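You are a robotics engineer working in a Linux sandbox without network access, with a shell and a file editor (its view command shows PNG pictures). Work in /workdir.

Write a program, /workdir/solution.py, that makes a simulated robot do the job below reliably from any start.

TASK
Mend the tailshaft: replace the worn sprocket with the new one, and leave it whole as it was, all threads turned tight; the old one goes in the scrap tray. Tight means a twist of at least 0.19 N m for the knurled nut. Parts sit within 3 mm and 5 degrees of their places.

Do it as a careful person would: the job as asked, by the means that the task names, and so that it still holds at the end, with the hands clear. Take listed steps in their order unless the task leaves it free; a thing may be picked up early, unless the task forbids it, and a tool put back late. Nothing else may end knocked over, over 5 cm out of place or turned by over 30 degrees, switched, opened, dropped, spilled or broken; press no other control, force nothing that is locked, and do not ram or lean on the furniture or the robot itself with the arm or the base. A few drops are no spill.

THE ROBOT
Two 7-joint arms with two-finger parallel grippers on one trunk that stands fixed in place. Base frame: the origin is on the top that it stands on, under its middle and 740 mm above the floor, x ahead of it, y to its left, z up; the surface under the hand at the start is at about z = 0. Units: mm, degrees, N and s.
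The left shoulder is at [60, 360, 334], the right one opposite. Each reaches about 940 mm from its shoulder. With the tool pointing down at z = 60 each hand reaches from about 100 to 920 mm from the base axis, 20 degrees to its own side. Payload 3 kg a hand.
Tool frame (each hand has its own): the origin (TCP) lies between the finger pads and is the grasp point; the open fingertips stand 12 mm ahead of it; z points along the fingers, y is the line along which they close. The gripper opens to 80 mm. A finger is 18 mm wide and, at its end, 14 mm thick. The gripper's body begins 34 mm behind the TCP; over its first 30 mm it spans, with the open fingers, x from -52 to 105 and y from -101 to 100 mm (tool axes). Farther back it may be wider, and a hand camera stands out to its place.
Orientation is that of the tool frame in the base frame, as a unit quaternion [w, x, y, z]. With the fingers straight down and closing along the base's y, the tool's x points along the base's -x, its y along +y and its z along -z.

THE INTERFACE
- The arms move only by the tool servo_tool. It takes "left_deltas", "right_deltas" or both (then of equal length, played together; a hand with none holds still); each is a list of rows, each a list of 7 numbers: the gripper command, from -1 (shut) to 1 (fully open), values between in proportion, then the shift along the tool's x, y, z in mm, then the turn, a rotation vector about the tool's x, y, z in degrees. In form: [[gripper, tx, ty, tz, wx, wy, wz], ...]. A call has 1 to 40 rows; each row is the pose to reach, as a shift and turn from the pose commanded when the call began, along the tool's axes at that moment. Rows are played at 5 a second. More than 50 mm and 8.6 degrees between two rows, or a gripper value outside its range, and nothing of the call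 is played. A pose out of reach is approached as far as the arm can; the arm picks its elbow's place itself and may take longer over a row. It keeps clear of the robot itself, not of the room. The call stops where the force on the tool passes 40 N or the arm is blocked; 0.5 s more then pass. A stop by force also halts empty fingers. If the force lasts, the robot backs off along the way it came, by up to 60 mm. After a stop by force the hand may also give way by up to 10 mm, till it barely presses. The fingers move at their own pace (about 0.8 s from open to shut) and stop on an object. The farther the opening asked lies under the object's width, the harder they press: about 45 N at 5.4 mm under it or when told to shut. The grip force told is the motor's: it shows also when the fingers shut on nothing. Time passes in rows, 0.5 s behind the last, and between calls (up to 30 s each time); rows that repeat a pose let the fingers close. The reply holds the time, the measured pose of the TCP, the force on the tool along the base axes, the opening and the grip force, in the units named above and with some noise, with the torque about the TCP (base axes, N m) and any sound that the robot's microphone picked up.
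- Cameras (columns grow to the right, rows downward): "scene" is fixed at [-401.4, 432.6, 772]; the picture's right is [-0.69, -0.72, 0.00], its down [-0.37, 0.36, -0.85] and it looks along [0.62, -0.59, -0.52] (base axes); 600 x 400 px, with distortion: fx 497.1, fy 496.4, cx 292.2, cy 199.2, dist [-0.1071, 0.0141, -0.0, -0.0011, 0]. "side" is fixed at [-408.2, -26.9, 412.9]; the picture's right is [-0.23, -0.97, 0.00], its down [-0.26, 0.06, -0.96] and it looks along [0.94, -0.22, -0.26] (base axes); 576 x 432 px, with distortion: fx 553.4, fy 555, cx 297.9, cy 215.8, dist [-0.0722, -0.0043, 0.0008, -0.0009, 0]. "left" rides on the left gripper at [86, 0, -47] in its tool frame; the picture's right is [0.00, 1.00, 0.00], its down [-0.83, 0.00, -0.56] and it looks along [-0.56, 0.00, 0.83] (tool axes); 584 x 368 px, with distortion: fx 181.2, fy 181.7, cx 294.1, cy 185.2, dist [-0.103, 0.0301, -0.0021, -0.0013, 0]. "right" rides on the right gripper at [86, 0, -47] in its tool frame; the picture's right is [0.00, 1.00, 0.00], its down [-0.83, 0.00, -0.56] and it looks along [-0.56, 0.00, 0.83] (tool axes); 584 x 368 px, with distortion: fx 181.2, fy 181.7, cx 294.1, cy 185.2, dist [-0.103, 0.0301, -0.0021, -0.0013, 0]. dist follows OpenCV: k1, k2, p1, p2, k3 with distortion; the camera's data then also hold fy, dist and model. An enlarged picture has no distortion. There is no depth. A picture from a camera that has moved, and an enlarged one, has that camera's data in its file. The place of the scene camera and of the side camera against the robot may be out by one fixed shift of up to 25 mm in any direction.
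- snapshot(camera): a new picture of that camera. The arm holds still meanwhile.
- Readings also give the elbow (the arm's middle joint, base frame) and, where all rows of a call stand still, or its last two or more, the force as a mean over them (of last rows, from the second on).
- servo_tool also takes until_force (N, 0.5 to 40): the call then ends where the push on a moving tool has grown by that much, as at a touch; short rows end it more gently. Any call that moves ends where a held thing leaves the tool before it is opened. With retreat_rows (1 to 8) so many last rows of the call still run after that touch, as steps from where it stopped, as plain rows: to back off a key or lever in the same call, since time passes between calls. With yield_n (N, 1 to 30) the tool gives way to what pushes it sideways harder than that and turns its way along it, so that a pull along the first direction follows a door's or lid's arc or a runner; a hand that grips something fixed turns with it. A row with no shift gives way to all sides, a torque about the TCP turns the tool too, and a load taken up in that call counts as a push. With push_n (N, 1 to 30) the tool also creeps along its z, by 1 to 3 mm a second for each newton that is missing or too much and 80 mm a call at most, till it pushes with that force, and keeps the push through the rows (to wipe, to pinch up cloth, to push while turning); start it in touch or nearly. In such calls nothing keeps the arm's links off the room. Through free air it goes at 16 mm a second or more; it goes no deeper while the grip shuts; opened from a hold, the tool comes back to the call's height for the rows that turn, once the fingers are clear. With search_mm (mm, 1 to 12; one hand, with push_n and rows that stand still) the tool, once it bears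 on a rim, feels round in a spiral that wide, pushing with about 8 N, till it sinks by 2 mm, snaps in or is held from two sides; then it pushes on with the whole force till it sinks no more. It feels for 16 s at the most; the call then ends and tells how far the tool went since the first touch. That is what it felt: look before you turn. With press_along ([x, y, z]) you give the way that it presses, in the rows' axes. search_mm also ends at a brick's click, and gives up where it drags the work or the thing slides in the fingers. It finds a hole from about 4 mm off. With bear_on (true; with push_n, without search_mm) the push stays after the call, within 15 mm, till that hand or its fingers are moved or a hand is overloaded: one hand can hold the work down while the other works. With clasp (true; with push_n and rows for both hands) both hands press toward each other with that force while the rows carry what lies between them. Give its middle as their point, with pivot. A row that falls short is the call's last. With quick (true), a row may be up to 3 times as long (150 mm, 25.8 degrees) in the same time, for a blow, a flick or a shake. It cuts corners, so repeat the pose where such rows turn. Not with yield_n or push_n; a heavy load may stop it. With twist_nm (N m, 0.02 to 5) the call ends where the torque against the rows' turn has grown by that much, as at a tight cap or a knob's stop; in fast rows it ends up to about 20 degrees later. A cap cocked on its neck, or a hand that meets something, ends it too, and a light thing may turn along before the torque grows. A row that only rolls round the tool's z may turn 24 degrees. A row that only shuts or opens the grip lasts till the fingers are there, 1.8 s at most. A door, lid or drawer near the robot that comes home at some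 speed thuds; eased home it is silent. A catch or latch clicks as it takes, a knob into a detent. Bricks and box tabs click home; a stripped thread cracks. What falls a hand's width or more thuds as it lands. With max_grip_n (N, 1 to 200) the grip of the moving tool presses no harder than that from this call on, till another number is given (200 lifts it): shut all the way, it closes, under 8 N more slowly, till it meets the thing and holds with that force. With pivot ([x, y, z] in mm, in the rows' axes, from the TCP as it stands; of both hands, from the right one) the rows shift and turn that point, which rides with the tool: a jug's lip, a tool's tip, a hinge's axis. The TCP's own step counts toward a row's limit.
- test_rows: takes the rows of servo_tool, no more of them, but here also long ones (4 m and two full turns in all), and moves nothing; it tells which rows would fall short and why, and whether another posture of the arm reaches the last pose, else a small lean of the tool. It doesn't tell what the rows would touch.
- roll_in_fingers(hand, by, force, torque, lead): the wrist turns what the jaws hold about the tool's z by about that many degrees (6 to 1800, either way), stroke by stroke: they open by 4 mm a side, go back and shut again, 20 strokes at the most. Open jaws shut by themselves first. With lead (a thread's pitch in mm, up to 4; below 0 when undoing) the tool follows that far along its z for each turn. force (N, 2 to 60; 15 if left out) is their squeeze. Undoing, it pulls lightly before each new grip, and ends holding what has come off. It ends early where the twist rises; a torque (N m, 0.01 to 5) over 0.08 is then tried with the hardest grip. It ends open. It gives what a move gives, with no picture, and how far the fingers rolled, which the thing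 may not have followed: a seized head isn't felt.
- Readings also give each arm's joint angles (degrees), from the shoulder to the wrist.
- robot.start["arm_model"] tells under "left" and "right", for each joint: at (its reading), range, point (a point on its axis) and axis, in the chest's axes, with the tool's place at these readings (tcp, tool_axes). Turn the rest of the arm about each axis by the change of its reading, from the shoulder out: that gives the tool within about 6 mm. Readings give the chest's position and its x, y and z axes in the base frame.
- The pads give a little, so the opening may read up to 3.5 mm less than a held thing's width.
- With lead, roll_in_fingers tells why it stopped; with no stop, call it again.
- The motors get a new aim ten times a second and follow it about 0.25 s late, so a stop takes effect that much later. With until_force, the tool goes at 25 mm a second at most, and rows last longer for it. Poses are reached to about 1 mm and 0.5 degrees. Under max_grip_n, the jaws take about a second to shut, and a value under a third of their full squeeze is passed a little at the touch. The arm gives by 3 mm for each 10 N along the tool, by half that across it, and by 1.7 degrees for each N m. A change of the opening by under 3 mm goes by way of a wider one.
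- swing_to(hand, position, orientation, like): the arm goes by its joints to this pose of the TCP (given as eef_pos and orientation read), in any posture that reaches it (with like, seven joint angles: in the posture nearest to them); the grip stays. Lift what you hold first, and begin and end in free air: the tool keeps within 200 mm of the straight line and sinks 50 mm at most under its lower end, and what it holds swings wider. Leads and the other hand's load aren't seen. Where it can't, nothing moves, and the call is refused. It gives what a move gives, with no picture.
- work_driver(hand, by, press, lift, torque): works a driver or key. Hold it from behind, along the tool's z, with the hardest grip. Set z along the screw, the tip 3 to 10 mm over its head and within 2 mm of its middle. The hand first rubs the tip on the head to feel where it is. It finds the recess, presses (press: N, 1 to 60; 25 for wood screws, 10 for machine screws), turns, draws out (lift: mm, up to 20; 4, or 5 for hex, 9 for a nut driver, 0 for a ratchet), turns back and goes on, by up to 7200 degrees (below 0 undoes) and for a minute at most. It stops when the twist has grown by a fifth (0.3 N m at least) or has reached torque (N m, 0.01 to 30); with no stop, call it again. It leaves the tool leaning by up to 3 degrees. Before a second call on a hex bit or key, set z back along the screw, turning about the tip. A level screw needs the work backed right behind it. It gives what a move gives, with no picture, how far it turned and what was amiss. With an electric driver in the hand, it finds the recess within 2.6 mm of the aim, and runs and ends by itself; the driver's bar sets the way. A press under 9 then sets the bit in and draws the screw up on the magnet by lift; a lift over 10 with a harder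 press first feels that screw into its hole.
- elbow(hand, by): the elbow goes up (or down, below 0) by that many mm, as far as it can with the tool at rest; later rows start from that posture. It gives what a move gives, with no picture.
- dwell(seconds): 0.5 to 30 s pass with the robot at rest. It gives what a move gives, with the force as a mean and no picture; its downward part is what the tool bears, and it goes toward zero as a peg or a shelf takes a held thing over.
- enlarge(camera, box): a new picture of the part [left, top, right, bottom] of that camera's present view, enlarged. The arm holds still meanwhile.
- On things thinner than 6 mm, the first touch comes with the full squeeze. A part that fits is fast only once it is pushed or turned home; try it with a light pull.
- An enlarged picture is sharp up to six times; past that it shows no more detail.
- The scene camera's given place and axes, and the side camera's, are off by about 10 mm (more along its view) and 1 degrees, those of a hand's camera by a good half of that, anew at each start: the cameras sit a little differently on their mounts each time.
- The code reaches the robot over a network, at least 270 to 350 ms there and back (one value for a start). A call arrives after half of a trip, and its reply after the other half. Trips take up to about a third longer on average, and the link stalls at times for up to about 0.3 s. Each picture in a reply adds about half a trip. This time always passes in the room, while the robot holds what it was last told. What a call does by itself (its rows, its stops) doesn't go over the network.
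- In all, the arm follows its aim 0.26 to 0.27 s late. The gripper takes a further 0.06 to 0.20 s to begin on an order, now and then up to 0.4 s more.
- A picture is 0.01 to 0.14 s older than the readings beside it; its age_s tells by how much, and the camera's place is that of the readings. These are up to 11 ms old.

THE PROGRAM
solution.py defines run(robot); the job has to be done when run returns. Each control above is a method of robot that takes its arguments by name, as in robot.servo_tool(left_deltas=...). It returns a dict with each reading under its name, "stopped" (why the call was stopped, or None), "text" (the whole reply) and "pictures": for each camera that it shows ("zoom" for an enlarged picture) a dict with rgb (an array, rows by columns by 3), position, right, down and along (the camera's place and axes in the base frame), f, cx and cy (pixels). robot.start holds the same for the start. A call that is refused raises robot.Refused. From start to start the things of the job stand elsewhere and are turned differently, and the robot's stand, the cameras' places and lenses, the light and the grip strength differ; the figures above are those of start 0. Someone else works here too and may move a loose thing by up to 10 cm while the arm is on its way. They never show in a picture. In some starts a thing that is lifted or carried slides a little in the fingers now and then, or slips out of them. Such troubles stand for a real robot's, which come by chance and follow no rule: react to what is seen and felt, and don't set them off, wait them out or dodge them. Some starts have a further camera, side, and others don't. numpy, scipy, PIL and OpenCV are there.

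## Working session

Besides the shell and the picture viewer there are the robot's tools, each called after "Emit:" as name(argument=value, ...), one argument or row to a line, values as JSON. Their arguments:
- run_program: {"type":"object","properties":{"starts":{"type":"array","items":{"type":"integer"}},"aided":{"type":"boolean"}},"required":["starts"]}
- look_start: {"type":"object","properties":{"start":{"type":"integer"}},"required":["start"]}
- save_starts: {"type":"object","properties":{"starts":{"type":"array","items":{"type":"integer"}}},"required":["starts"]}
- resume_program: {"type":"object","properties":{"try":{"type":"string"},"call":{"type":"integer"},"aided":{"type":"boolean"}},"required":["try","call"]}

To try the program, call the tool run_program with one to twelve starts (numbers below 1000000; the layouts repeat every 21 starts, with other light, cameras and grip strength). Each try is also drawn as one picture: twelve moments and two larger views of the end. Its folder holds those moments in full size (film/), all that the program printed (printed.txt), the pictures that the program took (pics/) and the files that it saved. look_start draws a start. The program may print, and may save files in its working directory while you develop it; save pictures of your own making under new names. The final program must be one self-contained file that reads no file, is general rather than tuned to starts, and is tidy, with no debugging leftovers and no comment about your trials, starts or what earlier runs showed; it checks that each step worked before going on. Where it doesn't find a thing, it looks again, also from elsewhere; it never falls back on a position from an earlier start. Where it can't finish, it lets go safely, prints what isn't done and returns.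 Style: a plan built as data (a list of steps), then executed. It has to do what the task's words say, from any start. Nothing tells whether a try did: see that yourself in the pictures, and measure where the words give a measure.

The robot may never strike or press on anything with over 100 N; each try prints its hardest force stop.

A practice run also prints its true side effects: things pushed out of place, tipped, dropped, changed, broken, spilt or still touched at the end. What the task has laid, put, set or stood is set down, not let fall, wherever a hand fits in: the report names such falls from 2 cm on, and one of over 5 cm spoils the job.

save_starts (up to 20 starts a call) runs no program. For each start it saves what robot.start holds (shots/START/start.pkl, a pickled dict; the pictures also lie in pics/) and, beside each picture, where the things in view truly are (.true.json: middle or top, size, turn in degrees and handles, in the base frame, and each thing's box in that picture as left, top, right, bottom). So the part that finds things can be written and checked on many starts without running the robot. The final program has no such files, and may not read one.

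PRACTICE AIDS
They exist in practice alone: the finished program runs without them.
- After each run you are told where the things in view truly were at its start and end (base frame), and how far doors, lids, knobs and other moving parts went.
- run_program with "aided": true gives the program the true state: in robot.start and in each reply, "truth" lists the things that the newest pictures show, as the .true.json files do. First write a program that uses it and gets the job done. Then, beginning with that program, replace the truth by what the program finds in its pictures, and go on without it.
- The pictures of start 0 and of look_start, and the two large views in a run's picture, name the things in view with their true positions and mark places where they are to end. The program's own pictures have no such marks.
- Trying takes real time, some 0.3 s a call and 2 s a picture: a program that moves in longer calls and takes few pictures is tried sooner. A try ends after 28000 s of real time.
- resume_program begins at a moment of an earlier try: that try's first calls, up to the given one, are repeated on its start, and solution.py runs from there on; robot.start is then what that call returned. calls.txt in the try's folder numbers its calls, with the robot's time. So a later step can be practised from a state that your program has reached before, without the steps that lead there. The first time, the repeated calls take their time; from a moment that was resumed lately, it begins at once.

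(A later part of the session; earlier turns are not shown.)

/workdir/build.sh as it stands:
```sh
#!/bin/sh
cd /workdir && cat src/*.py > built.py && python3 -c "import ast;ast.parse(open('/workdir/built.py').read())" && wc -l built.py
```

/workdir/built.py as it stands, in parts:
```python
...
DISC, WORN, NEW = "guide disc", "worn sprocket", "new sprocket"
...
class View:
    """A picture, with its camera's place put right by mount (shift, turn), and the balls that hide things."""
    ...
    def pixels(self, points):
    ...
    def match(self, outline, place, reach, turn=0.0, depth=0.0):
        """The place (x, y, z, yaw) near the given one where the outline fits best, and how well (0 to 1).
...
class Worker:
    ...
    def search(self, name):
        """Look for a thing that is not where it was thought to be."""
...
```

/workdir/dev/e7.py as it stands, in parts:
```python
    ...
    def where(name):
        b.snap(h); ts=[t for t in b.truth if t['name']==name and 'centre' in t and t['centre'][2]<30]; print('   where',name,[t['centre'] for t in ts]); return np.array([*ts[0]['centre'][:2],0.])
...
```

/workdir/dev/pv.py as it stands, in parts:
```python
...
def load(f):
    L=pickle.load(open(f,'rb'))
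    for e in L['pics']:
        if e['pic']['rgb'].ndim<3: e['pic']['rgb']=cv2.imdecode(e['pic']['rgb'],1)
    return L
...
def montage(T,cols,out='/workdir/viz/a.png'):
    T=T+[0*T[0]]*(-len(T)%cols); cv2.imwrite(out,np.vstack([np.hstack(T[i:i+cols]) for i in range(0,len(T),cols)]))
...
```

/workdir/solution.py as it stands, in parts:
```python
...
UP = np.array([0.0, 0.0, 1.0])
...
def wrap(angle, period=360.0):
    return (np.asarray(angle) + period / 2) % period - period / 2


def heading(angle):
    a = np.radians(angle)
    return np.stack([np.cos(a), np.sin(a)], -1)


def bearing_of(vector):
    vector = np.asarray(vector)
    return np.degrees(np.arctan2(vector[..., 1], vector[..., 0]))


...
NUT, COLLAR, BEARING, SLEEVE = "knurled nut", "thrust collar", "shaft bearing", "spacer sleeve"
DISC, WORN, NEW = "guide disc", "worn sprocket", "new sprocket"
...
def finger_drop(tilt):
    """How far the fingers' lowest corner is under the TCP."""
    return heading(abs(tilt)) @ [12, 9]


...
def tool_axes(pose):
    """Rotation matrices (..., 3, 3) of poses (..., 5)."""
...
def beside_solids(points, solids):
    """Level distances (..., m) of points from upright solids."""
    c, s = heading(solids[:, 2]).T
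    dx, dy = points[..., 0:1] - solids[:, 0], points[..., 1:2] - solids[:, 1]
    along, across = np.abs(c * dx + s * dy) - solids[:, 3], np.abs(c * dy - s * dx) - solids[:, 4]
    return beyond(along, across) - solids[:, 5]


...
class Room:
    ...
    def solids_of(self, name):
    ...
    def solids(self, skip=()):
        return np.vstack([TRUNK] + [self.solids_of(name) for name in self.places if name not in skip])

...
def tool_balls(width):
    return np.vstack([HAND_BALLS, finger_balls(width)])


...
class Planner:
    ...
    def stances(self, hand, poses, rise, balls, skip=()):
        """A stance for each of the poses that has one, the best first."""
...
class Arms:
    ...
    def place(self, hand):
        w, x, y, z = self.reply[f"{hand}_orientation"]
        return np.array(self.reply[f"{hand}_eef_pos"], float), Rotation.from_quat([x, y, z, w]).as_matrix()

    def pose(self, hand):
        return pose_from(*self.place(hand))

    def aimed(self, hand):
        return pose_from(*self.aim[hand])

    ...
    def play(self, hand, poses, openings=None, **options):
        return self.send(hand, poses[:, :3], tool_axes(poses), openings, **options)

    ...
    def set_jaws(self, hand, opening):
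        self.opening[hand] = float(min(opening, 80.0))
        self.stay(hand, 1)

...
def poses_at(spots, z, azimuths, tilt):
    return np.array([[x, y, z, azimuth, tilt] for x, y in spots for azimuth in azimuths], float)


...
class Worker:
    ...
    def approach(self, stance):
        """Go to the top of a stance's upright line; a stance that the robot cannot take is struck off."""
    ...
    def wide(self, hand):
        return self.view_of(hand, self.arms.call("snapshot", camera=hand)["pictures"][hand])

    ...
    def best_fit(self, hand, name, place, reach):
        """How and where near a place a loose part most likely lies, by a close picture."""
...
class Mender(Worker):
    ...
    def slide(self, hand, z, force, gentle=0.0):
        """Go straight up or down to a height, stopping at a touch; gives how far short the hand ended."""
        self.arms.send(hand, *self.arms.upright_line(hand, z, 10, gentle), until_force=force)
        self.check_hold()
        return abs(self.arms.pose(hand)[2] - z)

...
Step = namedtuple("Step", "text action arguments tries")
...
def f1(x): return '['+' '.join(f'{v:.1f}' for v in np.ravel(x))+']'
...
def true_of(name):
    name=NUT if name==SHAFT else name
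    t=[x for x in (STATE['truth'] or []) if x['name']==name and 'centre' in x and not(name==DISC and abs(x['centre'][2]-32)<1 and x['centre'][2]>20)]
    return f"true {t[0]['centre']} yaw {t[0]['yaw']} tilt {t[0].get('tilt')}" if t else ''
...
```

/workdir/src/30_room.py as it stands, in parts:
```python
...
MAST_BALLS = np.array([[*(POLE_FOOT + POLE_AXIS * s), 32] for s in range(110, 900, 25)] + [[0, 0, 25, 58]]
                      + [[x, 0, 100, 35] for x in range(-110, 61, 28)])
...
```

```bash
cd /workdir && ./build.sh >/dev/null; cp built.py solution.py; cp built.py dev/built_036.py; cat mk.sh dev/log.py dev/drops.py dev/pv.py dev/t11.py; ls data/k runs | head -80
```

```text
#!/bin/sh
# usage: ./mk.sh [extra python appended]
cd /workdir && ./build.sh && (cat built.py dev/log.py; echo "$1") > solution.py


# ======== development logging (not part of the solution)
import pickle, time, traceback
np.set_printoptions(precision=1,suppress=True,linewidth=200)
LOG=open('log.txt','w'); PICS=[]; STATE=dict(t=0,truth=None,cpu=time.process_time())
def say(*a): print(f"{STATE['t']:6.1f}",*a,file=LOG,flush=True)
def f1(x): return '['+' '.join(f'{v:.1f}' for v in np.ravel(x))+']'
_call=Arms.call
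def _logged_call(self,method,**k):
    cpu=time.process_time()-STATE['cpu']
    try: r=_call(self,method,**k)
    except Refusal as e:
        say("  REFUSED",method,str(e)[:260],f1(k.get("like",[]))); raise
    finally: STATE['cpu']=time.process_time()
    STATE['t']=r.get('t',STATE['t']); STATE['n']=STATE.get('n',0)+1
    if r.get('truth'): STATE['truth']=r['truth']
    h=k.get('hand') or k.get('camera') or ('left' if 'left_deltas' in k else 'right' if 'right_deltas' in k else STATE.get('h','left')); STATE['h']=h
    opts={a:(b if not isinstance(b,list) else len(b)) for a,b in k.items() if a not in('hand','camera','position','orientation','like','press_along','box')}
    extra=''
    if method=='test_rows': extra=' '.join(l for l in r['text'].split('\n') if 'short' in l)[:150]
    elif method in('snapshot','enlarge'):
        p=r['pictures'].get('zoom') or r['pictures'][h]; PICS.append(dict(hand=h,pic=p,t=STATE['t'],truth=r.get('truth'),tool=self.place(h),width=self.width(h),joints={x:self.joints(x) for x in HANDS},matches=[])); extra=f'pic {len(PICS)-1}'
    else:
        extra=f"{f1(self.pose(h))} w {self.width(h):.1f} F {f1(r[h+'_wrist_force'])}"
        if method=='swing_to': extra+=f' q {self.joints(h).round().astype(int).tolist()}'+(' WANTED '+f1(k['like']) if np.abs(self.joints(h)-k['like']).max()>6 else '')
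        if method=='roll_in_fingers': extra+=f" rolled {r.get('fingers rolled')} q7 {self.joints(h)[6]:.0f}"
        odd=[l for l in r['text'].split('\n') if any(w in l for w in('sound','heard','out of reach','microphone'))]
        if odd: extra+=' !! '+' '.join(odd)[:160]
    say(f"  #{STATE['n']}",method,h[0],' '.join(f'{a.replace("left_","").replace("right_","")}={b}' for a,b in opts.items()),extra,('STOP '+r['stopped'][:170].replace('the force on the tool changed by as much as was asked; the commanded pose now lies on the row\'s line, as far along as the tool got','touch')) if r.get('stopped') else '',f'cpu {cpu:.1f}' if cpu>0.5 else '')
    return r
Arms.call=_logged_call
def true_of(name):
    name=NUT if name==SHAFT else name
    t=[x for x in (STATE['truth'] or []) if x['name']==name and 'centre' in x and not(name==DISC and abs(x['centre'][2]-32)<1 and x['centre'][2]>20)]
    return f"true {t[0]['centre']} yaw {t[0]['yaw']} tilt {t[0].get('tilt')}" if t else ''
_outline=outline_of
def outline_of(name):
    STATE['name']=name; return _outline(name)
_match=View.match
def _logged_match(self,outline,place,*a,**k):
    p,q=_match(self,outline,place,*a,**k); n=STATE['name']
    if not STATE.get('quiet'): say('    match',n,'from',f1(place),'->',f1(p),f'q {q:.2f}',true_of(n))
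    if PICS: PICS[-1]['matches'].append((n,place.copy(),p.copy(),q,a)); PICS[-1]['screens']=self.screens; PICS[-1]['campos']=self.position; PICS[-1]['camaxes']=self.axes
    return p,q
View.match=_logged_match
_sightings=sightings
def sightings(views,name,*a):
    r=_sightings(views,name,*a); say('    sightings',name,len(views),'views',[f'{f1(p)} {s:.2f}' for p,s in r[:3]],true_of(name)); return r
_fit_mount=fit_mount
def fit_mount(*a):
    r=_fit_mount(*a); say('    mount',np.round(r[0],2).tolist(),np.round(r[1],2).tolist(),f'miss {r[2]:.2f}'); return r
def _wrap(cls,name,show):
    f=getattr(cls,name)
    def g(self,*a,**k):
        say(name,show(self,*a,**k))
        try: return f(self,*a,**k)
        except Trouble as e: say('TROUBLE in',name,':',e); raise
    setattr(cls,name,g); return g
_wrap(Mender,'pick',lambda s,h,st:f'{h.name} {h.hand} tilt {h.grasp.tilt} w {h.grasp.width} pose {f1(st.pose)} cost {st.cost:.0f}')
_wrap(Worker,'approach',lambda s,st:f'{st.hand} {f1(st.pose)} rise {st.rise:.0f} cost {st.cost:.0f}')
_best_fit=Worker.best_fit
def _logged_fit(self,hand,name,*a):
    STATE['quiet']=True
    try: r=_best_fit(self,hand,name,*a)
    finally: STATE['quiet']=False
    say('    match',name,'from',f1(a[0]),'->',f1(r.place),f'q {r.quality:.2f}',true_of(name),r.lie); return r
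Worker.best_fit=_logged_fit
for _n in('set_down','search','confirm','slide_on','unscrew','start_nut','recover','feel_in','wriggle','calibrate'): _wrap(Mender,_n,lambda s,*a:str(a))
_run=run
def run(robot):
    global PLAN
    def step(text,action):
        def g(m,*a):
            STATE['m']=m; say('=====',text); return action(m,*a)
        return g
    PLAN=[x._replace(action=step(x.text,x.action)) for x in (CUT(PLAN) if 'CUT' in globals() else PLAN)]
    try: _run(robot)
    except Exception: say(traceback.format_exc()); print(traceback.format_exc()[-600:])
    finally:
        m=STATE.get('m'); say('end',m and {k:f1(v) for k,v in m.room.places.items()},m and m.room.leaflet)
        for p in PICS: p['pic']=dict(p['pic'],rgb=cv2.imencode('.jpg',p['pic']['rgb'],[1,97])[1]) if globals().get('JPG') else p['pic']
        pickle.dump(dict(pics=PICS,low=m and m.room.seen_low,mounts=m and m.mounts,places=m and m.room.places,leaflet=m and m.room.leaflet,start={h:robot.start['pictures'][h] for h in HANDS},start_joints={h:robot.start[h+'_joint angles'] for h in HANDS}),open('log.pkl','wb'))
_best_grasp=Mender.best_grasp; FORCED=set()
def _forced_grasp(self,name,goal,detour):
    global grasps_of
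    sign=globals().get('FORCE_OFF')
    if not sign or name in FORCED or self.room.on_shaft(name): return _best_grasp(self,name,goal,detour)
    keep=grasps_of; sign=1 if int(abs(self.room.places[SHAFT][1]))%2 == list(PARTS).index(name)%2 else -1
    grasps_of=lambda n,lie=UPRIGHT:[g for g in keep(n,lie) if g.beyond*sign>0]
    try: return _best_grasp(self,name,goal,detour)
    except Trouble: FORCED.add(name); raise
    finally: grasps_of=keep
Mender.best_grasp=_forced_grasp
_grip=Mender.grip
def _noted_grip(self,hold,*a,**k):
    if hold.grasp.beyond: FORCED.add(hold.name); say('OFFCENTRE',hold.name,hold.grasp)
    return _grip(self,hold,*a,**k)
Mender.grip=_noted_grip
import random
RNG=random.Random(); DROPPED=set(); _carry=Worker.carry; _carry_out=Mender.carry_out
def _co(self,step):
    if not DROPPED: RNG.seed(int(abs(self.arms.robot.start['pictures']['left']['rgb'].astype(int).sum()))+SEED); DROPPED.add(0)
    STATE['step']=step.text; return _carry_out(self,step)
Mender.carry_out=_co
def _dropping_carry(self,stance):
    key=STATE['step']; h=stance.hand
    if key not in DROPPED:
        DROPPED.add(key)
        if RNG.random()<P_DROP.get(self.hold.name,P_DROP[0]):
            poses=self.planner.level_way(stance,self.balls(h)); poses=poses[:RNG.randint(0,len(poses))]
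            while len(poses): self.arms.play(h,poses[:24]); poses=poses[24:]
            self.check_hold(); say('DROP',self.hold.name,f1(self.arms.pose(h)))
            self.arms.set_jaws(h,self.arms.width(h)+8); self.arms.stay(h,2)
            w=self.arms.reply[h+'_gripper_width']; self.arms.reply=dict(self.arms.reply,**{h+'_gripper_width':0.1}); self.check_hold()
    return _carry(self,stance)
Worker.carry=_dropping_carry
# usage: python3 dev/pv.py log.pkl cols width i j k ...   -> viz/a.png with the matched outlines
import sys,pickle
exec(open('/workdir/built.py').read())
np.set_printoptions(precision=1,suppress=True,linewidth=160)
def load(f):
    L=pickle.load(open(f,'rb'))
    for e in L['pics']:
        if e['pic']['rgb'].ndim<3: e['pic']['rgb']=cv2.imdecode(e['pic']['rgb'],1)
    return L
def view_of(e):
    v=View(e['pic'],np.zeros(6),e.get('screens',MAST_BALLS))
    if 'campos' in e: v.position,v.axes=e['campos'],e['camaxes']
    return v
def tile(e,i,w,marks=True,gamma=0.7):
    im=(255*(e['pic']['rgb'][...,::-1]/255.)**gamma).astype('u1').copy(); v=view_of(e)
    if e['matches'] and marks:
        n,p0,p,q,a=max(e['matches'],key=lambda m:m[3]); P=placed(outline_of(n)[:,:3],p)
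        for u,s in zip(v.pixels(P),v.sees(P)): cv2.circle(im,tuple(np.clip(u,-9,9999).round().astype(int).tolist()),2,(0,255,0) if s else (0,0,255),-1)
        cv2.putText(im,f'{n} {q:.2f}',(60,25),0,.8,(0,255,255),2)
    cv2.putText(im,str(i),(5,25),0,.8,(0,255,255),2)
    return cv2.resize(im,(w,int(w*368/584)),interpolation=cv2.INTER_AREA)
def montage(T,cols,out='/workdir/viz/a.png'):
    T=T+[0*T[0]]*(-len(T)%cols); cv2.imwrite(out,np.vstack([np.hstack(T[i:i+cols]) for i in range(0,len(T),cols)]))
if __name__=='__main__' and len(sys.argv)>4:
    L=load(sys.argv[1]); montage([tile(L['pics'][int(i)],i,int(sys.argv[3])) for i in sys.argv[4:]],int(sys.argv[2]))
# offline: replay of logged pictures through the Worker's own methods
import sys; A=sys.argv[1:]; sys.argv=sys.argv[:1]
exec(open('/workdir/dev/pv.py').read())
from scipy.spatial.transform import Rotation as Rot
def worker(L,e):
    st={'pictures':L['start']}
    for h in HANDS:
        q=np.array(L['start_joints'][h]); p,R=tool_place(*link_frames(h,q)); x,y,z,w=Rot.from_matrix(R).as_quat()
        st.update({h+'_joint angles':q,h+'_eef_pos':p,h+'_orientation':[w,x,y,z],h+'_gripper_width':80})
    r=type('R',(),dict(start=st,Refused=KeyError))(); m=Mender(r); m.mounts=L['mounts']; m.room.leaflet=L['leaflet']; m.room.add_view(L['low']); m.room.places=dict(L['places'])
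    at(m,e); return m
def at(m,e):
    rep=m.arms.reply=dict(m.arms.reply); h=e['hand']; x,y,z,w=Rot.from_matrix(e['tool'][1]).as_quat()
    rep.update({h+'_eef_pos':e['tool'][0],h+'_orientation':[w,x,y,z],h+'_gripper_width':e['width'],**{k+'_joint angles':v for k,v in e['joints'].items()}})
if __name__=='__main__' and A and A[0]=='mask':
    L=load(A[1]); T=[]; name=globals()[A[2]]
    for i in map(int,A[3:]):
        e=L['pics'][i]; m=worker(L,e); v=m.view_of(e['hand'],e['pic']); im=tile(e,i,584,False)
        im[~v.colours['any'][1:-1,1:-1]]//=2; im[v.colours['thing'][1:-1,1:-1]&~cv2.erode(v.colours['thing'][1:-1,1:-1].astype('u1'),np.ones((3,3))).astype(bool)]=(255,0,255)
        for p,s in sightings([v],name,m.room.vacant(name),CELL):
            u=tuple(v.pixels(p[None,:3])[0].round().astype(int).tolist()); cv2.circle(im,u,9,(0,255,0)); cv2.putText(im,f'{s:.2f}',(u[0]+9,u[1]),0,.45,(0,255,255))
        T.append(im)
    montage(T,2)
data/k:
027_start23.pkl
027_start25.pkl
027_start27.pkl
027_start31.pkl
027_start32.pkl
027_start34.pkl
027_start35.pkl
027_start36.pkl
027_start37.pkl
027_start38.pkl
027_start39.pkl
027_start40.pkl
028_start36.pkl
028_start41.pkl
028_start43.pkl
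028_start47.pkl
028_start49.pkl
028_start60.pkl
029_start44.pkl
029_start45.pkl
029_start50.pkl
029_start51.pkl
029_start54.pkl
029_start56.pkl
030_start46.pkl
030_start62.pkl
035_start105.pkl
035_start106.pkl
035_start34.pkl
036_start0.pkl
036_start1.pkl
036_start11.pkl
036_start12.pkl
036_start13.pkl
036_start14.pkl
036_start16.pkl
036_start19.pkl
036_start2.pkl
036_start5.pkl
036_start7.pkl
036_start9.pkl

runs:
003_start5
004_start5
005_start5
006_start5
007_start7
008_start5
009_start5
010_start5
011_start5
012_start5
013_start5
014_start0
014_start1
014_start11
014_start13
014_start14
014_start15
014_start18
014_start2
014_start3
014_start7
014_start8
014_start9
015_start5
016_start11
016_start5
016_start9
017_start5
018_start0
018_start14
018_start18
018_start2
018_start8
018_start9
019_start0
019_start11
```

```bash
cd /workdir && cat dev/dropsum.py; python3 dev/dropsum.py 036 | cut -c1-170 | head -120
```

```text
import glob,re,sys
for f in sorted(glob.glob(f'runs/{sys.argv[1]}*/log.txt')):
    L=open(f).read().split('\n'); print(f[5:-8])
    for i,l in enumerate(L):
        m=re.match(r'\s*([\d.]+) DROP (.+) \[(\S+) (\S+) (\S+)',l)
        if not m: continue
        n=m[2]; end=next((j for j in range(i+1,len(L)) if re.match(r'\s*[\d.]+ (pick|=====|unscrew|end) ',L[j]) and float(L[j].split()[0])>float(m[1]) and any('match '+n in x for x in L[i:j])),len(L)-1)
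        ms=[x for x in L[i:end] if 'match '+n in x]; tr=[re.search(r'true (\[.*?\]) yaw \S+ tilt (\S+)',x) for x in L[i:end] if n in x]; tr=[t for t in tr if t]
        last=re.search(r'-> \[(\S+) (\S+) (\S+) .*q (\S+).*?(upright|upside down|on edge|leaning)?$',ms[-1]) if ms else None
        print(f"  {m[1]:>6} {n[-8:]:8} from {m[3]:>6} {m[4]:>6} {m[5]:>5}  true {tr[-1][1].replace('.0','') if tr else None} t{tr[-1][2] if tr else ''}  {len(ms)} looks {float(L[end].split()[0] if L[end] else 0)-float(m[1]):.0f}s ->",last and last.groups())
036_start0
   145.2 rled nut from  265.6 -192.6 159.5  true [341, -113, 8] t180  1 looks 4s -> ('337.8', '-112.7', '0.0', '0.57', 'upside down')
   250.7 t collar from  299.4 -177.0 132.6  true [300, -178, 4] t0  1 looks 4s -> ('299.3', '-177.8', '0.0', '0.80', 'upright')
   276.2  bearing from  407.3 -181.8  65.6  true [408, -182, 6] t0  1 looks 6s -> ('407.3', '-181.7', '0.0', '0.55', 'upright')
   306.8 r sleeve from  240.6  -87.7 162.2  true [125, -95, 13] t90  18 looks 35s -> ('295.8', '-175.0', '0.0', '0.40', 'upright')
   359.9 ide disc from  224.1 -185.9 162.4  true [225, 30, 6] t180  7 looks 6s -> ('221.9', '30.0', '0.0', '0.84', 'upright')
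   392.1 sprocket from  221.0 -140.3 166.6  true [201, -77, 14] t0  1 looks 5s -> ('198.8', '-77.2', '0.0', '0.63', 'upright')
   527.0 ide disc from  224.2 -142.3 161.8  true [237, -153, 28] t113  82 looks 328s -> ('233.9', '-155.2', '0.0', '0.51', 'leaning')
  1578.7  bearing from  240.4 -200.7 159.1  true [314, -205, 6] t180  12 looks 20s -> ('311.8', '-203.6', '0.0', '0.81', 'upright')
036_start1
   151.1 rled nut from  300.8  -41.5 137.0  true [300, -41, 8] t0  1 looks 4s -> ('300.7', '-40.8', '0.0', '0.71', 'upright')
   173.2 t collar from  349.1  -93.4  65.6  true [348, -93, 4] t0  1 looks 6s -> ('348.7', '-92.2', '0.0', '0.83', 'upright')
   231.0 r sleeve from  247.0  -19.9 161.6  true [261, -63, 13] t90  27 looks 46s -> ('343.0', '-107.9', '-0.0', '0.63', 'upright')
   397.2 sprocket from  242.1   49.1 168.9  true [271, 283, 14] t0  4 looks 5s -> ('271.5', '281.7', '0.0', '0.61', 'upright')
   462.0 ide disc from  228.3  -16.4 160.7  true [282, -114, 6] t180  4 looks 6s -> ('282.4', '-112.1', '0.0', '0.78', 'upright')
   557.4 r sleeve from  270.3  -17.9 161.4  true [228, -119, 8] t0  1 looks 4s -> ('271.3', '-17.0', '0.0', '0.51', 'upright')
   669.6  bearing from  379.6   60.4  53.1  true [378, 61, 6] t0  1 looks 6s -> ('378.4', '61.5', '0.0', '0.59', 'upright')
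036_start11
   149.5 rled nut from  223.7  181.9 159.0  true [131, -70, 8] t0  3 looks 6s -> ('133.6', '-67.2', '0.0', '0.64', 'upright')
   170.4 t collar from  232.5   94.2 125.5  true [233, 95, 4] t0  1 looks 4s -> ('233.0', '96.2', '0.0', '0.82', 'upright')
   192.5  bearing from  386.3  218.6  68.0  true [371, 204, 6] t0  1 looks 6s -> ('370.8', '205.5', '0.0', '0.78', 'upright')
   360.8 sprocket from  312.3  337.6  61.1  true [311, 338, 14] t0  1 looks 6s -> ('310.9', '339.0', '0.0', '0.63', 'upright')
   426.6 ide disc from  220.6  200.8 163.3  true [223, 201, 72] t0  3 looks 6s -> ('225.5', '199.1', '130.0', '0.14', None)
   483.8 r sleeve from  290.4   52.6  69.9  true [293, 53, 8] t0  1 looks 6s -> ('293.0', '53.7', '0.0', '0.58', 'upright')
   564.0 t collar from  232.5  118.2  90.3  true [233, 118, 4] t0  1 looks 5s -> ('232.6', '119.1', '0.0', '0.84', 'upright')
   616.1 rled nut from  232.0  141.0 158.5  true [183, 98, 8] t0  1 looks 4s -> ('183.7', '99.3', '0.0', '0.80', 'upright')
036_start12
   157.5 rled nut from  268.3  -19.9 124.4  true [268, -20, 8] t0  1 looks 5s -> ('267.2', '-20.1', '0.0', '0.75', 'upright')
   203.4  bearing from  215.5  -13.5 159.0  true [233, -9, 6] t0  1 looks 4s -> ('232.5', '-9.2', '0.0', '0.57', 'upright')
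   450.4 r sleeve from  266.5   33.4 130.8  true [266, 35, 8] t0  1 looks 4s -> ('265.0', '35.6', '0.0', '0.64', 'upright')
   547.9 t collar from  259.3  -55.9 134.7  true [260, -56, 4] t0  1 looks 4s -> ('259.6', '-57.0', '0.0', '0.82', 'upright')
   598.1 rled nut from  214.8  -83.6 158.8  true [430, -109, 18] t90  115 looks 608s -> ('183.4', '-1.9', '0.0', '0.27', 'on edge')
036_start13
   208.6 rled nut from  183.5  -56.8 124.5  true [184, -56, 8] t0  1 looks 4s -> ('183.4', '-57.1', '0.0', '0.53', 'upright')
   262.7  bearing from  223.1   60.9 158.9  true [224, 61, 10] t0  1 looks 6s -> ('223.5', '60.5', '4.0', '0.78', 'upright')
036_start14
   163.6 rled nut from  322.1  318.6  82.6  true [323, 318, 8] t0  6 looks 22s -> ('324.4', '317.5', '0.0', '0.55', 'upright')
   250.2 r sleeve from  254.1  187.5 163.8  true [408, 97, 8] t180  1 looks 4s -> ('406.2', '97.3', '0.0', '0.69', 'upright')
   576.4 rled nut from  259.4  242.2 159.8  true [259, 242, 16] t0  63 looks 268s -> ('257.4', '245.8', '0.0', '0.65', 'upright')
036_start16
   293.9 r sleeve from  233.0  -86.0 129.4  true [233, -84, 20] t0  55 looks 132s -> ('397.4', '-134.8', '0.0', '0.62', 'upright')
   454.8 ide disc from  236.7  -53.3 101.9  true [241, -46, 13] t16  1 looks 4s -> ('242.0', '-44.9', '-0.0', '0.56', 'upright')
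   481.7 sprocket from  342.9 -182.4 155.5  true [344, -181, 14] t0  1 looks 4s -> ('344.3', '-181.6', '0.0', '0.60', 'upright')
   669.4 ide disc from  241.6  -47.6  56.3  true [240, -44, 13] t15  1 looks 6s -> ('240.9', '-43.6', '0.0', '0.55', 'upright')
036_start19
   151.7 rled nut from  335.1  -42.9 115.4  true [341, -27, 8] t180  1 looks 4s -> ('341.0', '-27.5', '0.0', '0.60', 'upside down')
   204.3 t collar from  271.3  -28.5 159.6  true [270, -29, 4] t0  1 looks 4s -> ('271.1', '-28.7', '0.0', '0.85', 'upright')
   223.8  bearing from  314.8   -6.4 124.2  true [316, -7, 6] t0  1 looks 4s -> ('316.0', '-6.7', '0.0', '0.73', 'upright')
   464.2 r sleeve from  243.9   99.9 128.3  true [240, 101, 8] t0  1 looks 5s -> ('240.3', '99.5', '0.0', '0.66', 'upright')
   576.4 rled nut from  288.9   29.0 139.6  true [289, 29, 8] t0  1 looks 4s -> ('289.2', '28.8', '0.0', '0.62', 'upright')
036_start2
   152.6 rled nut from  359.3 -199.8  54.0  true [360, -200, 8] t0  1 looks 6s -> ('358.6', '-200.0', '0.0', '0.55', 'upright')
   333.1 ide disc from  278.8 -226.8 160.5  true [218, -255, 10] t180  1 looks 7s -> ('218.4', '-252.9', '4.0', '0.83', 'upright')
036_start5
   152.7 rled nut from  347.9 -164.5  90.2  true [348, -165, 8] t0  1 looks 4s -> ('349.2', '-165.0', '0.0', '0.63', 'upright')
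   199.2  bearing from  323.9   55.0  76.6  true [328, 53, 6] t0  1 looks 5s -> ('328.0', '52.6', '0.0', '0.65', 'upright')
   225.8 r sleeve from  250.4   71.4 106.5  true [247, 72, 8] t0  1 looks 5s -> ('246.9', '71.3', '0.0', '0.73', 'upright')
   251.8 ide disc from  249.0   -2.9 163.1  true [245, -4, 6] t0  1 looks 4s -> ('245.5', '-4.6', '0.0', '0.80', 'upright')
   277.8 sprocket from  259.8   29.5 150.2  true [318, 190, 14] t180  1 looks 7s -> ('318.1', '189.1', '0.0', '0.57', 'upright')
   347.0 sprocket from  229.6   82.1  75.2  true [259, 60, 14] t0  1 looks 6s -> ('259.8', '60.2', '0.0', '0.55', 'upright')
   405.3 ide disc from  245.9   -8.0  75.7  true [249, -9, 6] t0  1 looks 6s -> ('249.5', '-8.9', '-0.0', '0.75', 'upright')
   511.7 t collar from  359.0    0.8  53.6  true [359, 0, 4] t0  1 looks 7s -> ('359.9', '0.0', '0.0', '0.85', 'upright')
   557.1 rled nut from  236.3 -110.4 160.8  true [402, -139, 8] t180  3 looks 6s -> ('400.8', '-139.1', '0.0', '0.62', 'upside down')
036_start7
   149.1 rled nut from  299.5   58.0 139.0  true [300, 57, 8] t0  1 looks 4s -> ('298.9', '56.2', '0.0', '0.62', 'upright')
   169.7 t collar from  293.9  152.4 134.3  true [295, 153, 4] t0  1 looks 4s -> ('293.7', '152.3', '0.0', '0.73', 'upright')
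   255.8 ide disc from  372.6 -123.2  68.8  true [371, -124, 6] t0  1 looks 6s -> ('370.9', '-125.0', '-0.0', '0.79', 'upright')
   423.8 ide disc from  245.4   59.5 163.1  true [291, 4, 6] t180  5 looks 12s -> ('292.5', '2.7', '0.0', '0.76', 'upright')
   555.2  bearing from  232.1  130.5 159.9  true [239, 141, 25] t90  20 looks 70s -> ('560.6', '-169.3', '0.0', '0.14', 'on edge')
036_start9
   185.4 rled nut from  147.1   26.6 159.4  true [151, 51, 16] t180  119 looks 485s -> ('373.4', '576.0', '0.0', '0.24', 'on edge')
```

```bash
cd /workdir && cat > dev/natslips.py <<'E'
import glob,re,sys
n=0;runs=0
for f in sorted(glob.glob('runs/0[12][0-9]_*/log.txt')+glob.glob('runs/03[04]_*/log.txt')):
    if f[5:8]<'018': continue
    runs+=1
    L=open(f).read().split('\n'); last=-99
    for i,l in enumerate(L):
        m=re.match(r'\s*([\d.]+) TROUBLE in (\w+) : the (.+) has left the fingers',l)
        if not m or float(m[1])==last: continue
        last=float(m[1]); n+=1; name=m[3]
        calls=[x for x in L[max(0,i-12):i] if re.match(r'\s*[\d.]+\s+#\d+ (servo|swing)',x)][-2:]
        pos=[re.search(r'(servo_tool|swing_to).*?\[(\S+) (\S+) (\S+) \S+ \S+\] w (\S+)',c) for c in calls]
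        tr=[re.search(r'true (\[.*?\]) yaw \S+ tilt (\S+)',x) for x in L[i:i+60] if name in x]; tr=[t for t in tr if t]
        step=[x for x in L[:i] if '=====' in x][-1].split('===== ')[1]
        print(f[5:-8],m[1],step[:4],name[-8:],m[2],[(p[1][:5],*[round(float(v)) for v in p.groups()[1:]]) for p in pos if p],tr[0][1].replace('.0','')+' t'+tr[0][2] if tr else None)
print(n,runs)
E
python3 dev/natslips.py | cut -c1-200
```

```text
018_start0 296.3 lay  sprocket pick [('servo', 223, -202, 60, 69), ('servo', 223, -203, 91, 34)] [223, -202, 52] t0
020_start11 160.7 take rled nut approach [('servo', 223, 202, 160, 30), ('swing', 223, 202, 160, 0)] [192, 396, 8] t180
020_start11 439.8 put   bearing pick [('servo', 240, 22, 14, 34), ('servo', 241, 21, 54, 0)] [241, 20, 6] t0
020_start15 143.9 take rled nut approach [('servo', 222, -200, 160, 34), ('swing', 399, -160, 133, 0)] [243, -50, 8] t180
020_start15 405.8 lay  sprocket approach [('swing', 395, -346, 90, 40), ('swing', 468, -288, 270, 6)] [515, -367, 14] t0
020_start15 523.5 put  sprocket pick [('servo', 93, -175, 33, 40), ('servo', 94, -176, 66, 0)] [102, -184, 14] t0
020_start15 1438.7 put  sprocket pick [('servo', 99, -179, 33, 41), ('servo', 98, -180, 69, 0)] [103, -179, 14] t0
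020_start15 1690.4 put  sprocket pick [('servo', 100, -179, 34, 41), ('servo', 99, -179, 63, 0)] [96, -178, 14] t0
020_start15 2040.2 put  sprocket pick [('servo', 100, -180, 34, 41), ('servo', 100, -179, 62, 0)] [97, -180, 14] t0
020_start3 340.0 lay  sprocket approach [('servo', 200, 140, 76, 40), ('swing', 131, -97, 264, 20)] [108, -146, 14] t0
020_start7 179.1 take t collar approach [('servo', 215, 100, 160, 25), ('swing', 360, 200, 134, 0)] [420, 132, 4] t0
022_start11 269.6 take ide disc pick [('servo', 225, 202, 83, 55), ('servo', 225, 202, 147, 28)] [221, 203, 83] t6
022_start15 149.7 take rled nut approach [('servo', 222, -200, 160, 35), ('swing', 452, -164, 154, 0)] [350, -192, 8] t180
022_start20 162.3 take rled nut approach [('servo', 222, -201, 160, 34), ('swing', 284, -345, 168, 0)] [268, -375, 8] t180
026_start26 483.1 put  t collar approach [('servo', 360, -2, 53, 24), ('swing', 366, -124, 368, 0)] [569, -377, 4] t180
026_start30 190.2 take rled nut approach [('swing', 273, -84, 320, 36), ('swing', 180, -120, 134, 1)] [173, -106, 8] t0
026_start39 159.0 take rled nut approach [('servo', 216, 100, 161, 35), ('swing', 284, 285, 300, 0)] [775, 613, 18] t90
027_start31 410.0 lay  sprocket pick [('servo', 225, -201, 60, 69), ('servo', 225, -201, 120, 30)] [223, -201, 52] t0
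027_start31 663.5 put  t collar approach [('servo', 222, -204, 160, 25), ('swing', 222, -203, 160, 0)] [223, -201, 110] t0
027_start34 214.7 take rled nut approach [('servo', 130, 11, 160, 35), ('servo', 200, -121, 53, 0)] [200, -118, 8] t0
027_start34 294.5 take r sleeve pick [('servo', 131, 10, 94, 27), ('servo', 131, 10, 118, 14)] [131, 11, 86] t0
027_start34 349.3 take ide disc approach [('servo', 132, 10, 163, 54), ('servo', 403, 261, 57, 8)] [374, 236, 6] t0
027_start35 198.3 take t collar approach [('servo', 221, 201, 160, 24), ('servo', 377, 260, 55, 0)] [281, 270, 4] t0
027_start38 308.7 take r sleeve approach [('servo', 226, 202, 162, 27), ('servo', 202, -102, 74, 0)] [205, -51, 8] t0
027_start40 215.6 take  bearing approach [('servo', 214, -51, 160, 34), ('servo', 341, 95, 94, 1)] [300, 51, 6] t0
027_start40 240.5 take r sleeve approach [('servo', 342, 140, 56, 21), ('swing', 342, 140, 55, 0)] [339, 138, 8] t0
028_start49 285.8 take r sleeve approach [('servo', 216, 101, 163, 27), ('servo', 333, -43, 90, 0)] [279, 10, 8] t0
028_start60 685.4 put  t collar pick [('servo', 359, 1, 14, 24), ('servo', 358, 2, 54, 0)] [386, 15, 4] t180
029_start44 150.5 take rled nut approach [('servo', 151, -131, 160, 35), ('servo', 322, -189, 86, 0)] [292, -61, 12] t30
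029_start51 373.5 lay  sprocket pick [('servo', 450, 298, 36, 40), ('servo', 450, 299, 68, 0)] [439, 298, 14] t0
029_start51 391.5 lay  sprocket pick [('servo', 439, 297, 35, 40), ('servo', 438, 297, 75, 2)] [443, 307, 14] t0
029_start51 486.5 put  sprocket set_down [('swing', 446, 309, 76, 40), ('servo', 446, 309, 39, 13)] [411, 255, 14] t0
029_start56 195.8 take t collar approach [('servo', 222, 202, 159, 24), ('servo', 341, 341, 53, 0)] [341, 305, 4] t0
029_start56 397.0 put  sprocket pick [('servo', 205, 427, 36, 40), ('servo', 205, 427, 75, 3)] [197, 431, 14] t0
030_start46 144.7 take rled nut approach [('servo', 222, -202, 160, 27), ('servo', 222, -202, 160, 0)] [223, -202, 133] t0
030_start57 372.6 lay  sprocket pick [('servo', 179, 141, 36, 40), ('servo', 179, 141, 75, 2)] [181, 131, 14] t0
030_start57 608.0 put   bearing approach [('servo', 499, -259, 54, 34), ('servo', 409, -238, 111, 0)] [511, -172, 6] t180
030_start61 387.8 put  ide disc approach [('servo', 382, 242, 57, 54), ('servo', 329, 146, 115, 10)] [369, 219, 6] t0
030_start61 527.1 put  t collar approach [('servo', 402, -40, 55, 25), ('servo', 270, -48, 160, 0)] [464, -38, 4] t180
034_start100 187.6 take rled nut approach [('servo', 222, -200, 160, 36), ('servo', 330, -174, 121, 0)] None
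034_start102 337.3 lay  sprocket approach [('swing', 285, 195, 206, 41), ('swing', 284, 65, 139, 0)] None
034_start103 254.6 take ide disc approach [('servo', 216, -50, 162, 54), ('servo', 340, 168, 102, 10)] None
42 97
```

```bash
cd /workdir && cat > dev/where.py <<'E'
# usage: where.py pkl NAME t0 t1 [show n]: pictures that show the true place; crops -> viz/a.png
import sys; A=sys.argv[1:]; sys.argv=sys.argv[:1]
exec(open('/workdir/dev/pv.py').read())
def true_at(e,name):
    t=[x for x in (e['truth'] or []) if x['name']==name and 'centre' in x and not(name==DISC and abs(x['centre'][2]-32)<1)]
    return t[0] if t else None
def crops(f,name,t0,t1,n=6):
    L=load(f); R=[]; c=None
    P=[(i,e) for i,e in enumerate(L['pics']) if t0<=e['t']<=t1]
    c=[true_at(e,name) for i,e in P if true_at(e,name)][-1]; print(f,c)
    c=np.array(c['centre'],float)
    for i,e in P:
        v=View(e['pic'],L['mounts'].get(e['hand'],np.zeros(6)),MAST_BALLS); u=v.pixels(c[None])[0]; d=(c-v.position)@v.axes[:,2]
        if d>20 and (u>5).all() and (u<v.size-5).all(): R.append((v.focus[0]/d,i,u,e))
    print([(i,round(s,1)) for s,i,u,e in R][:40])
    T=[]
    for s,i,u,e in sorted(sorted(R,key=lambda r:-r[0])[:n],key=lambda r:r[1]):
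        k=2.2/s; M=np.array([[k,0,130-k*u[0]],[0,k,110-k*u[1]]])
        im=(255*(e['pic']['rgb'][...,::-1]/255.)**0.7).astype('u1'); im=cv2.warpAffine(im,M,(260,220),flags=cv2.INTER_CUBIC)
        cv2.putText(im,f'{i} {s:.1f}',(3,16),0,.55,(0,255,255),1); T.append(im)
    return T+[0*T[0]]*(n-len(T))
if __name__=='__main__' and A:
    T=[]
    for k in range(0,len(A),4): T+=crops(f'/workdir/data/k/{A[k]}.pkl',globals()[A[k+1]],float(A[k+2]),float(A[k+3]))
    montage(T,6)
E
python3 dev/where.py 036_start0 SLEEVE 307 345 036_start1 SLEEVE 232 280 036_start12 NUT 599 1300 036_start7 BEARING 556 700 036_start9 NUT 186 700 | cut -c1-330
```

```text
/workdir/data/k/036_start0.pkl {'name': 'spacer sleeve', 'centre': [125.0, -95.0, 13.0], 'size': [28.0, 28.0, 16.0], 'yaw': 126.0, 'tilt': 90, 'foot_top_z': [-5.0, 31.0]}
[(24, np.float64(0.9)), (30, np.float64(0.6)), (31, np.float64(3.4)), (36, np.float64(5.4)), (37, np.float64(0.5)), (39, np.float64(2.9)), (43, np.float64(5.5))]
/workdir/data/k/036_start1.pkl {'name': 'spacer sleeve', 'centre': [261.0, -63.0, 13.0], 'size': [28.0, 28.0, 16.0], 'yaw': 94.0, 'tilt': 90, 'foot_top_z': [-5.0, 31.0]}
[(14, np.float64(0.8)), (20, np.float64(0.6)), (25, np.float64(0.5)), (30, np.float64(0.5)), (36, np.float64(0.4)), (42, np.float64(0.4)), (43, np.float64(2.0))]
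/workdir/data/k/036_start12.pkl {'name': 'knurled nut', 'centre': [430.0, -109.0, 18.0], 'size': [36.0, 36.0, 15.0], 'yaw': 171.0, 'tilt': 90, 'foot_top_z': [-4.0, 39.0]}
[(38, np.float64(0.8)), (44, np.float64(0.6)), (46, np.float64(3.0)), (47, np.float64(3.1)), (50, np.float64(0.5)), (52, np.float64(2.6)), (56, np.float64(0.5)), (62, np.float64(0.4)), (67, np.float64(0.4)), (74, np.float64(0.4)), (81, np.float64(0.4)), (87, np.float64(0.4)), (95, np.float64(0.4)), (102, np.float64(0.3)), (103, 
/workdir/data/k/036_start7.pkl {'name': 'shaft bearing', 'centre': [239.0, 141.0, 25.0], 'size': [35.0, 35.0, 12.0], 'yaw': 51.0, 'tilt': 90, 'foot_top_z': [4.0, 46.0]}
[(40, np.float64(0.9)), (46, np.float64(0.6)), (47, np.float64(3.7)), (48, np.float64(3.8)), (52, np.float64(0.5)), (53, np.float64(3.0)), (54, np.float64(3.0)), (57, np.float64(0.5)), (58, np.float64(3.0)), (69, np.float64(0.6)), (70, np.float64(3.8)), (74, np.float64(0.5)), (75, np.float64(3.1)), (80, np.float64(0.5))]
/workdir/data/k/036_start9.pkl {'name': 'knurled nut', 'centre': [151.0, 51.0, 16.0], 'size': [36.0, 36.0, 15.0], 'yaw': 108.0, 'tilt': 180, 'foot_top_z': [8.0, 23.0]}
[(11, np.float64(0.9)), (17, np.float64(3.6)), (18, np.float64(0.6)), (25, np.float64(0.5)), (30, np.float64(2.9)), (31, np.float64(0.5)), (37, np.float64(2.0)), (38, np.float64(0.4)), (45, np.float64(1.9)), (46, np.float64(0.4)), (57, np.float64(0.5)), (64, np.float64(0.4)), (72, np.float64(1.9)), (73, np.float64(0.4)), (79, np
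```

View /workdir/viz/a.png

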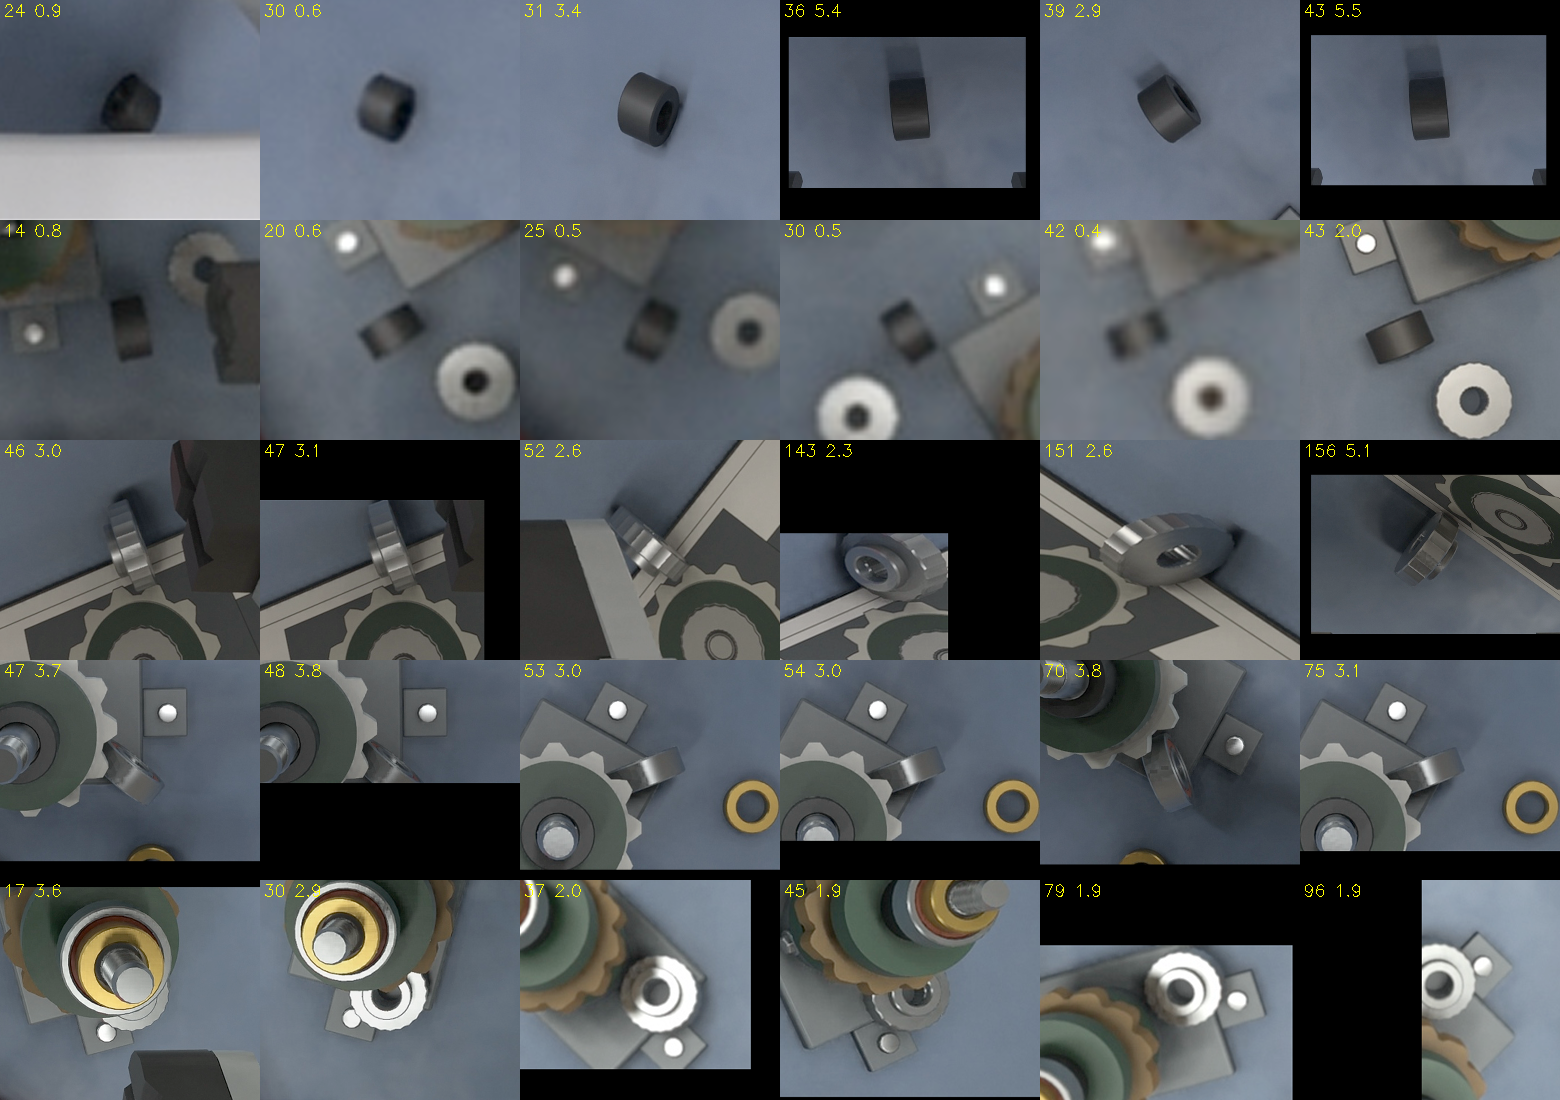

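```bash
cd /workdir && cat > dev/dragtest.py <<'E'
def drag_test(self):
    room=self.room; hand=self.main
    for name,tilt,force,az_off in ((NUT,0,4,0),(COLLAR,45,4,180),(BEARING,0,4,90),(NEW,0,8,0),(NUT,45,3,180),(COLLAR,0,3,0),(BEARING,45,3,180),(NUT,-22,3,0),(BEARING,45,3,90)):
        try:
            self.search(name); place=room.places[name]; top=room.solids_of(name)[0][6]
            ways=heading(np.arange(0,360,15)); path=place[:2]+np.multiply.outer(np.linspace(5,45,9),ways)
            way=ways[np.argmax(np.minimum(beside_solids(path,room.solids([name])).min(-1),70).sum(0))]
            poses=poses_at([place[:2]],top+finger_drop(tilt),bearing_of(way)+az_off+np.arange(-60,61,15),tilt)
            st=self.planner.stances(hand,poses,40,tool_balls(0),[name])
            if not st or not self.approach(st[0]): print('no stance',name); continue
            st=st[0]; self.arms.set_jaws(hand,0); self.best_fit(hand,name,place,10); before=true_of(name)
            self.slide(hand,st.pose[2]-6,2,gentle=12); here=self.arms.aimed(hand)
            line=here+np.outer(np.linspace(0,35,12),[*way,0,0,0])
            stop=self.arms.play(hand,line,push_n=force,press_along=(-UP@tool_axes(here)).tolist()); end=self.arms.pose(hand); F=self.arms.reply[hand+'_wrist_force']
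            self.slide(hand,st.pose[2]+40,10); self.arms.set_jaws(hand,50); self.wide(hand)
            print(name,tilt,force,'az-way',round(float(wrap(here[3]-bearing_of(way)))),'touch',round(here[2]-st.pose[2],1),'moved',f1(end-here),F,stop,before,'->',true_of(name)); room.lost.add(name)
        except Trouble as e: print(name,e)
CUT=lambda P:P[:5]+[Step('drag test',drag_test,(),1)]
E
./mk.sh "JPG=1"; cat dev/dragtest.py >> solution.py
```

```text
1874 built.py
```

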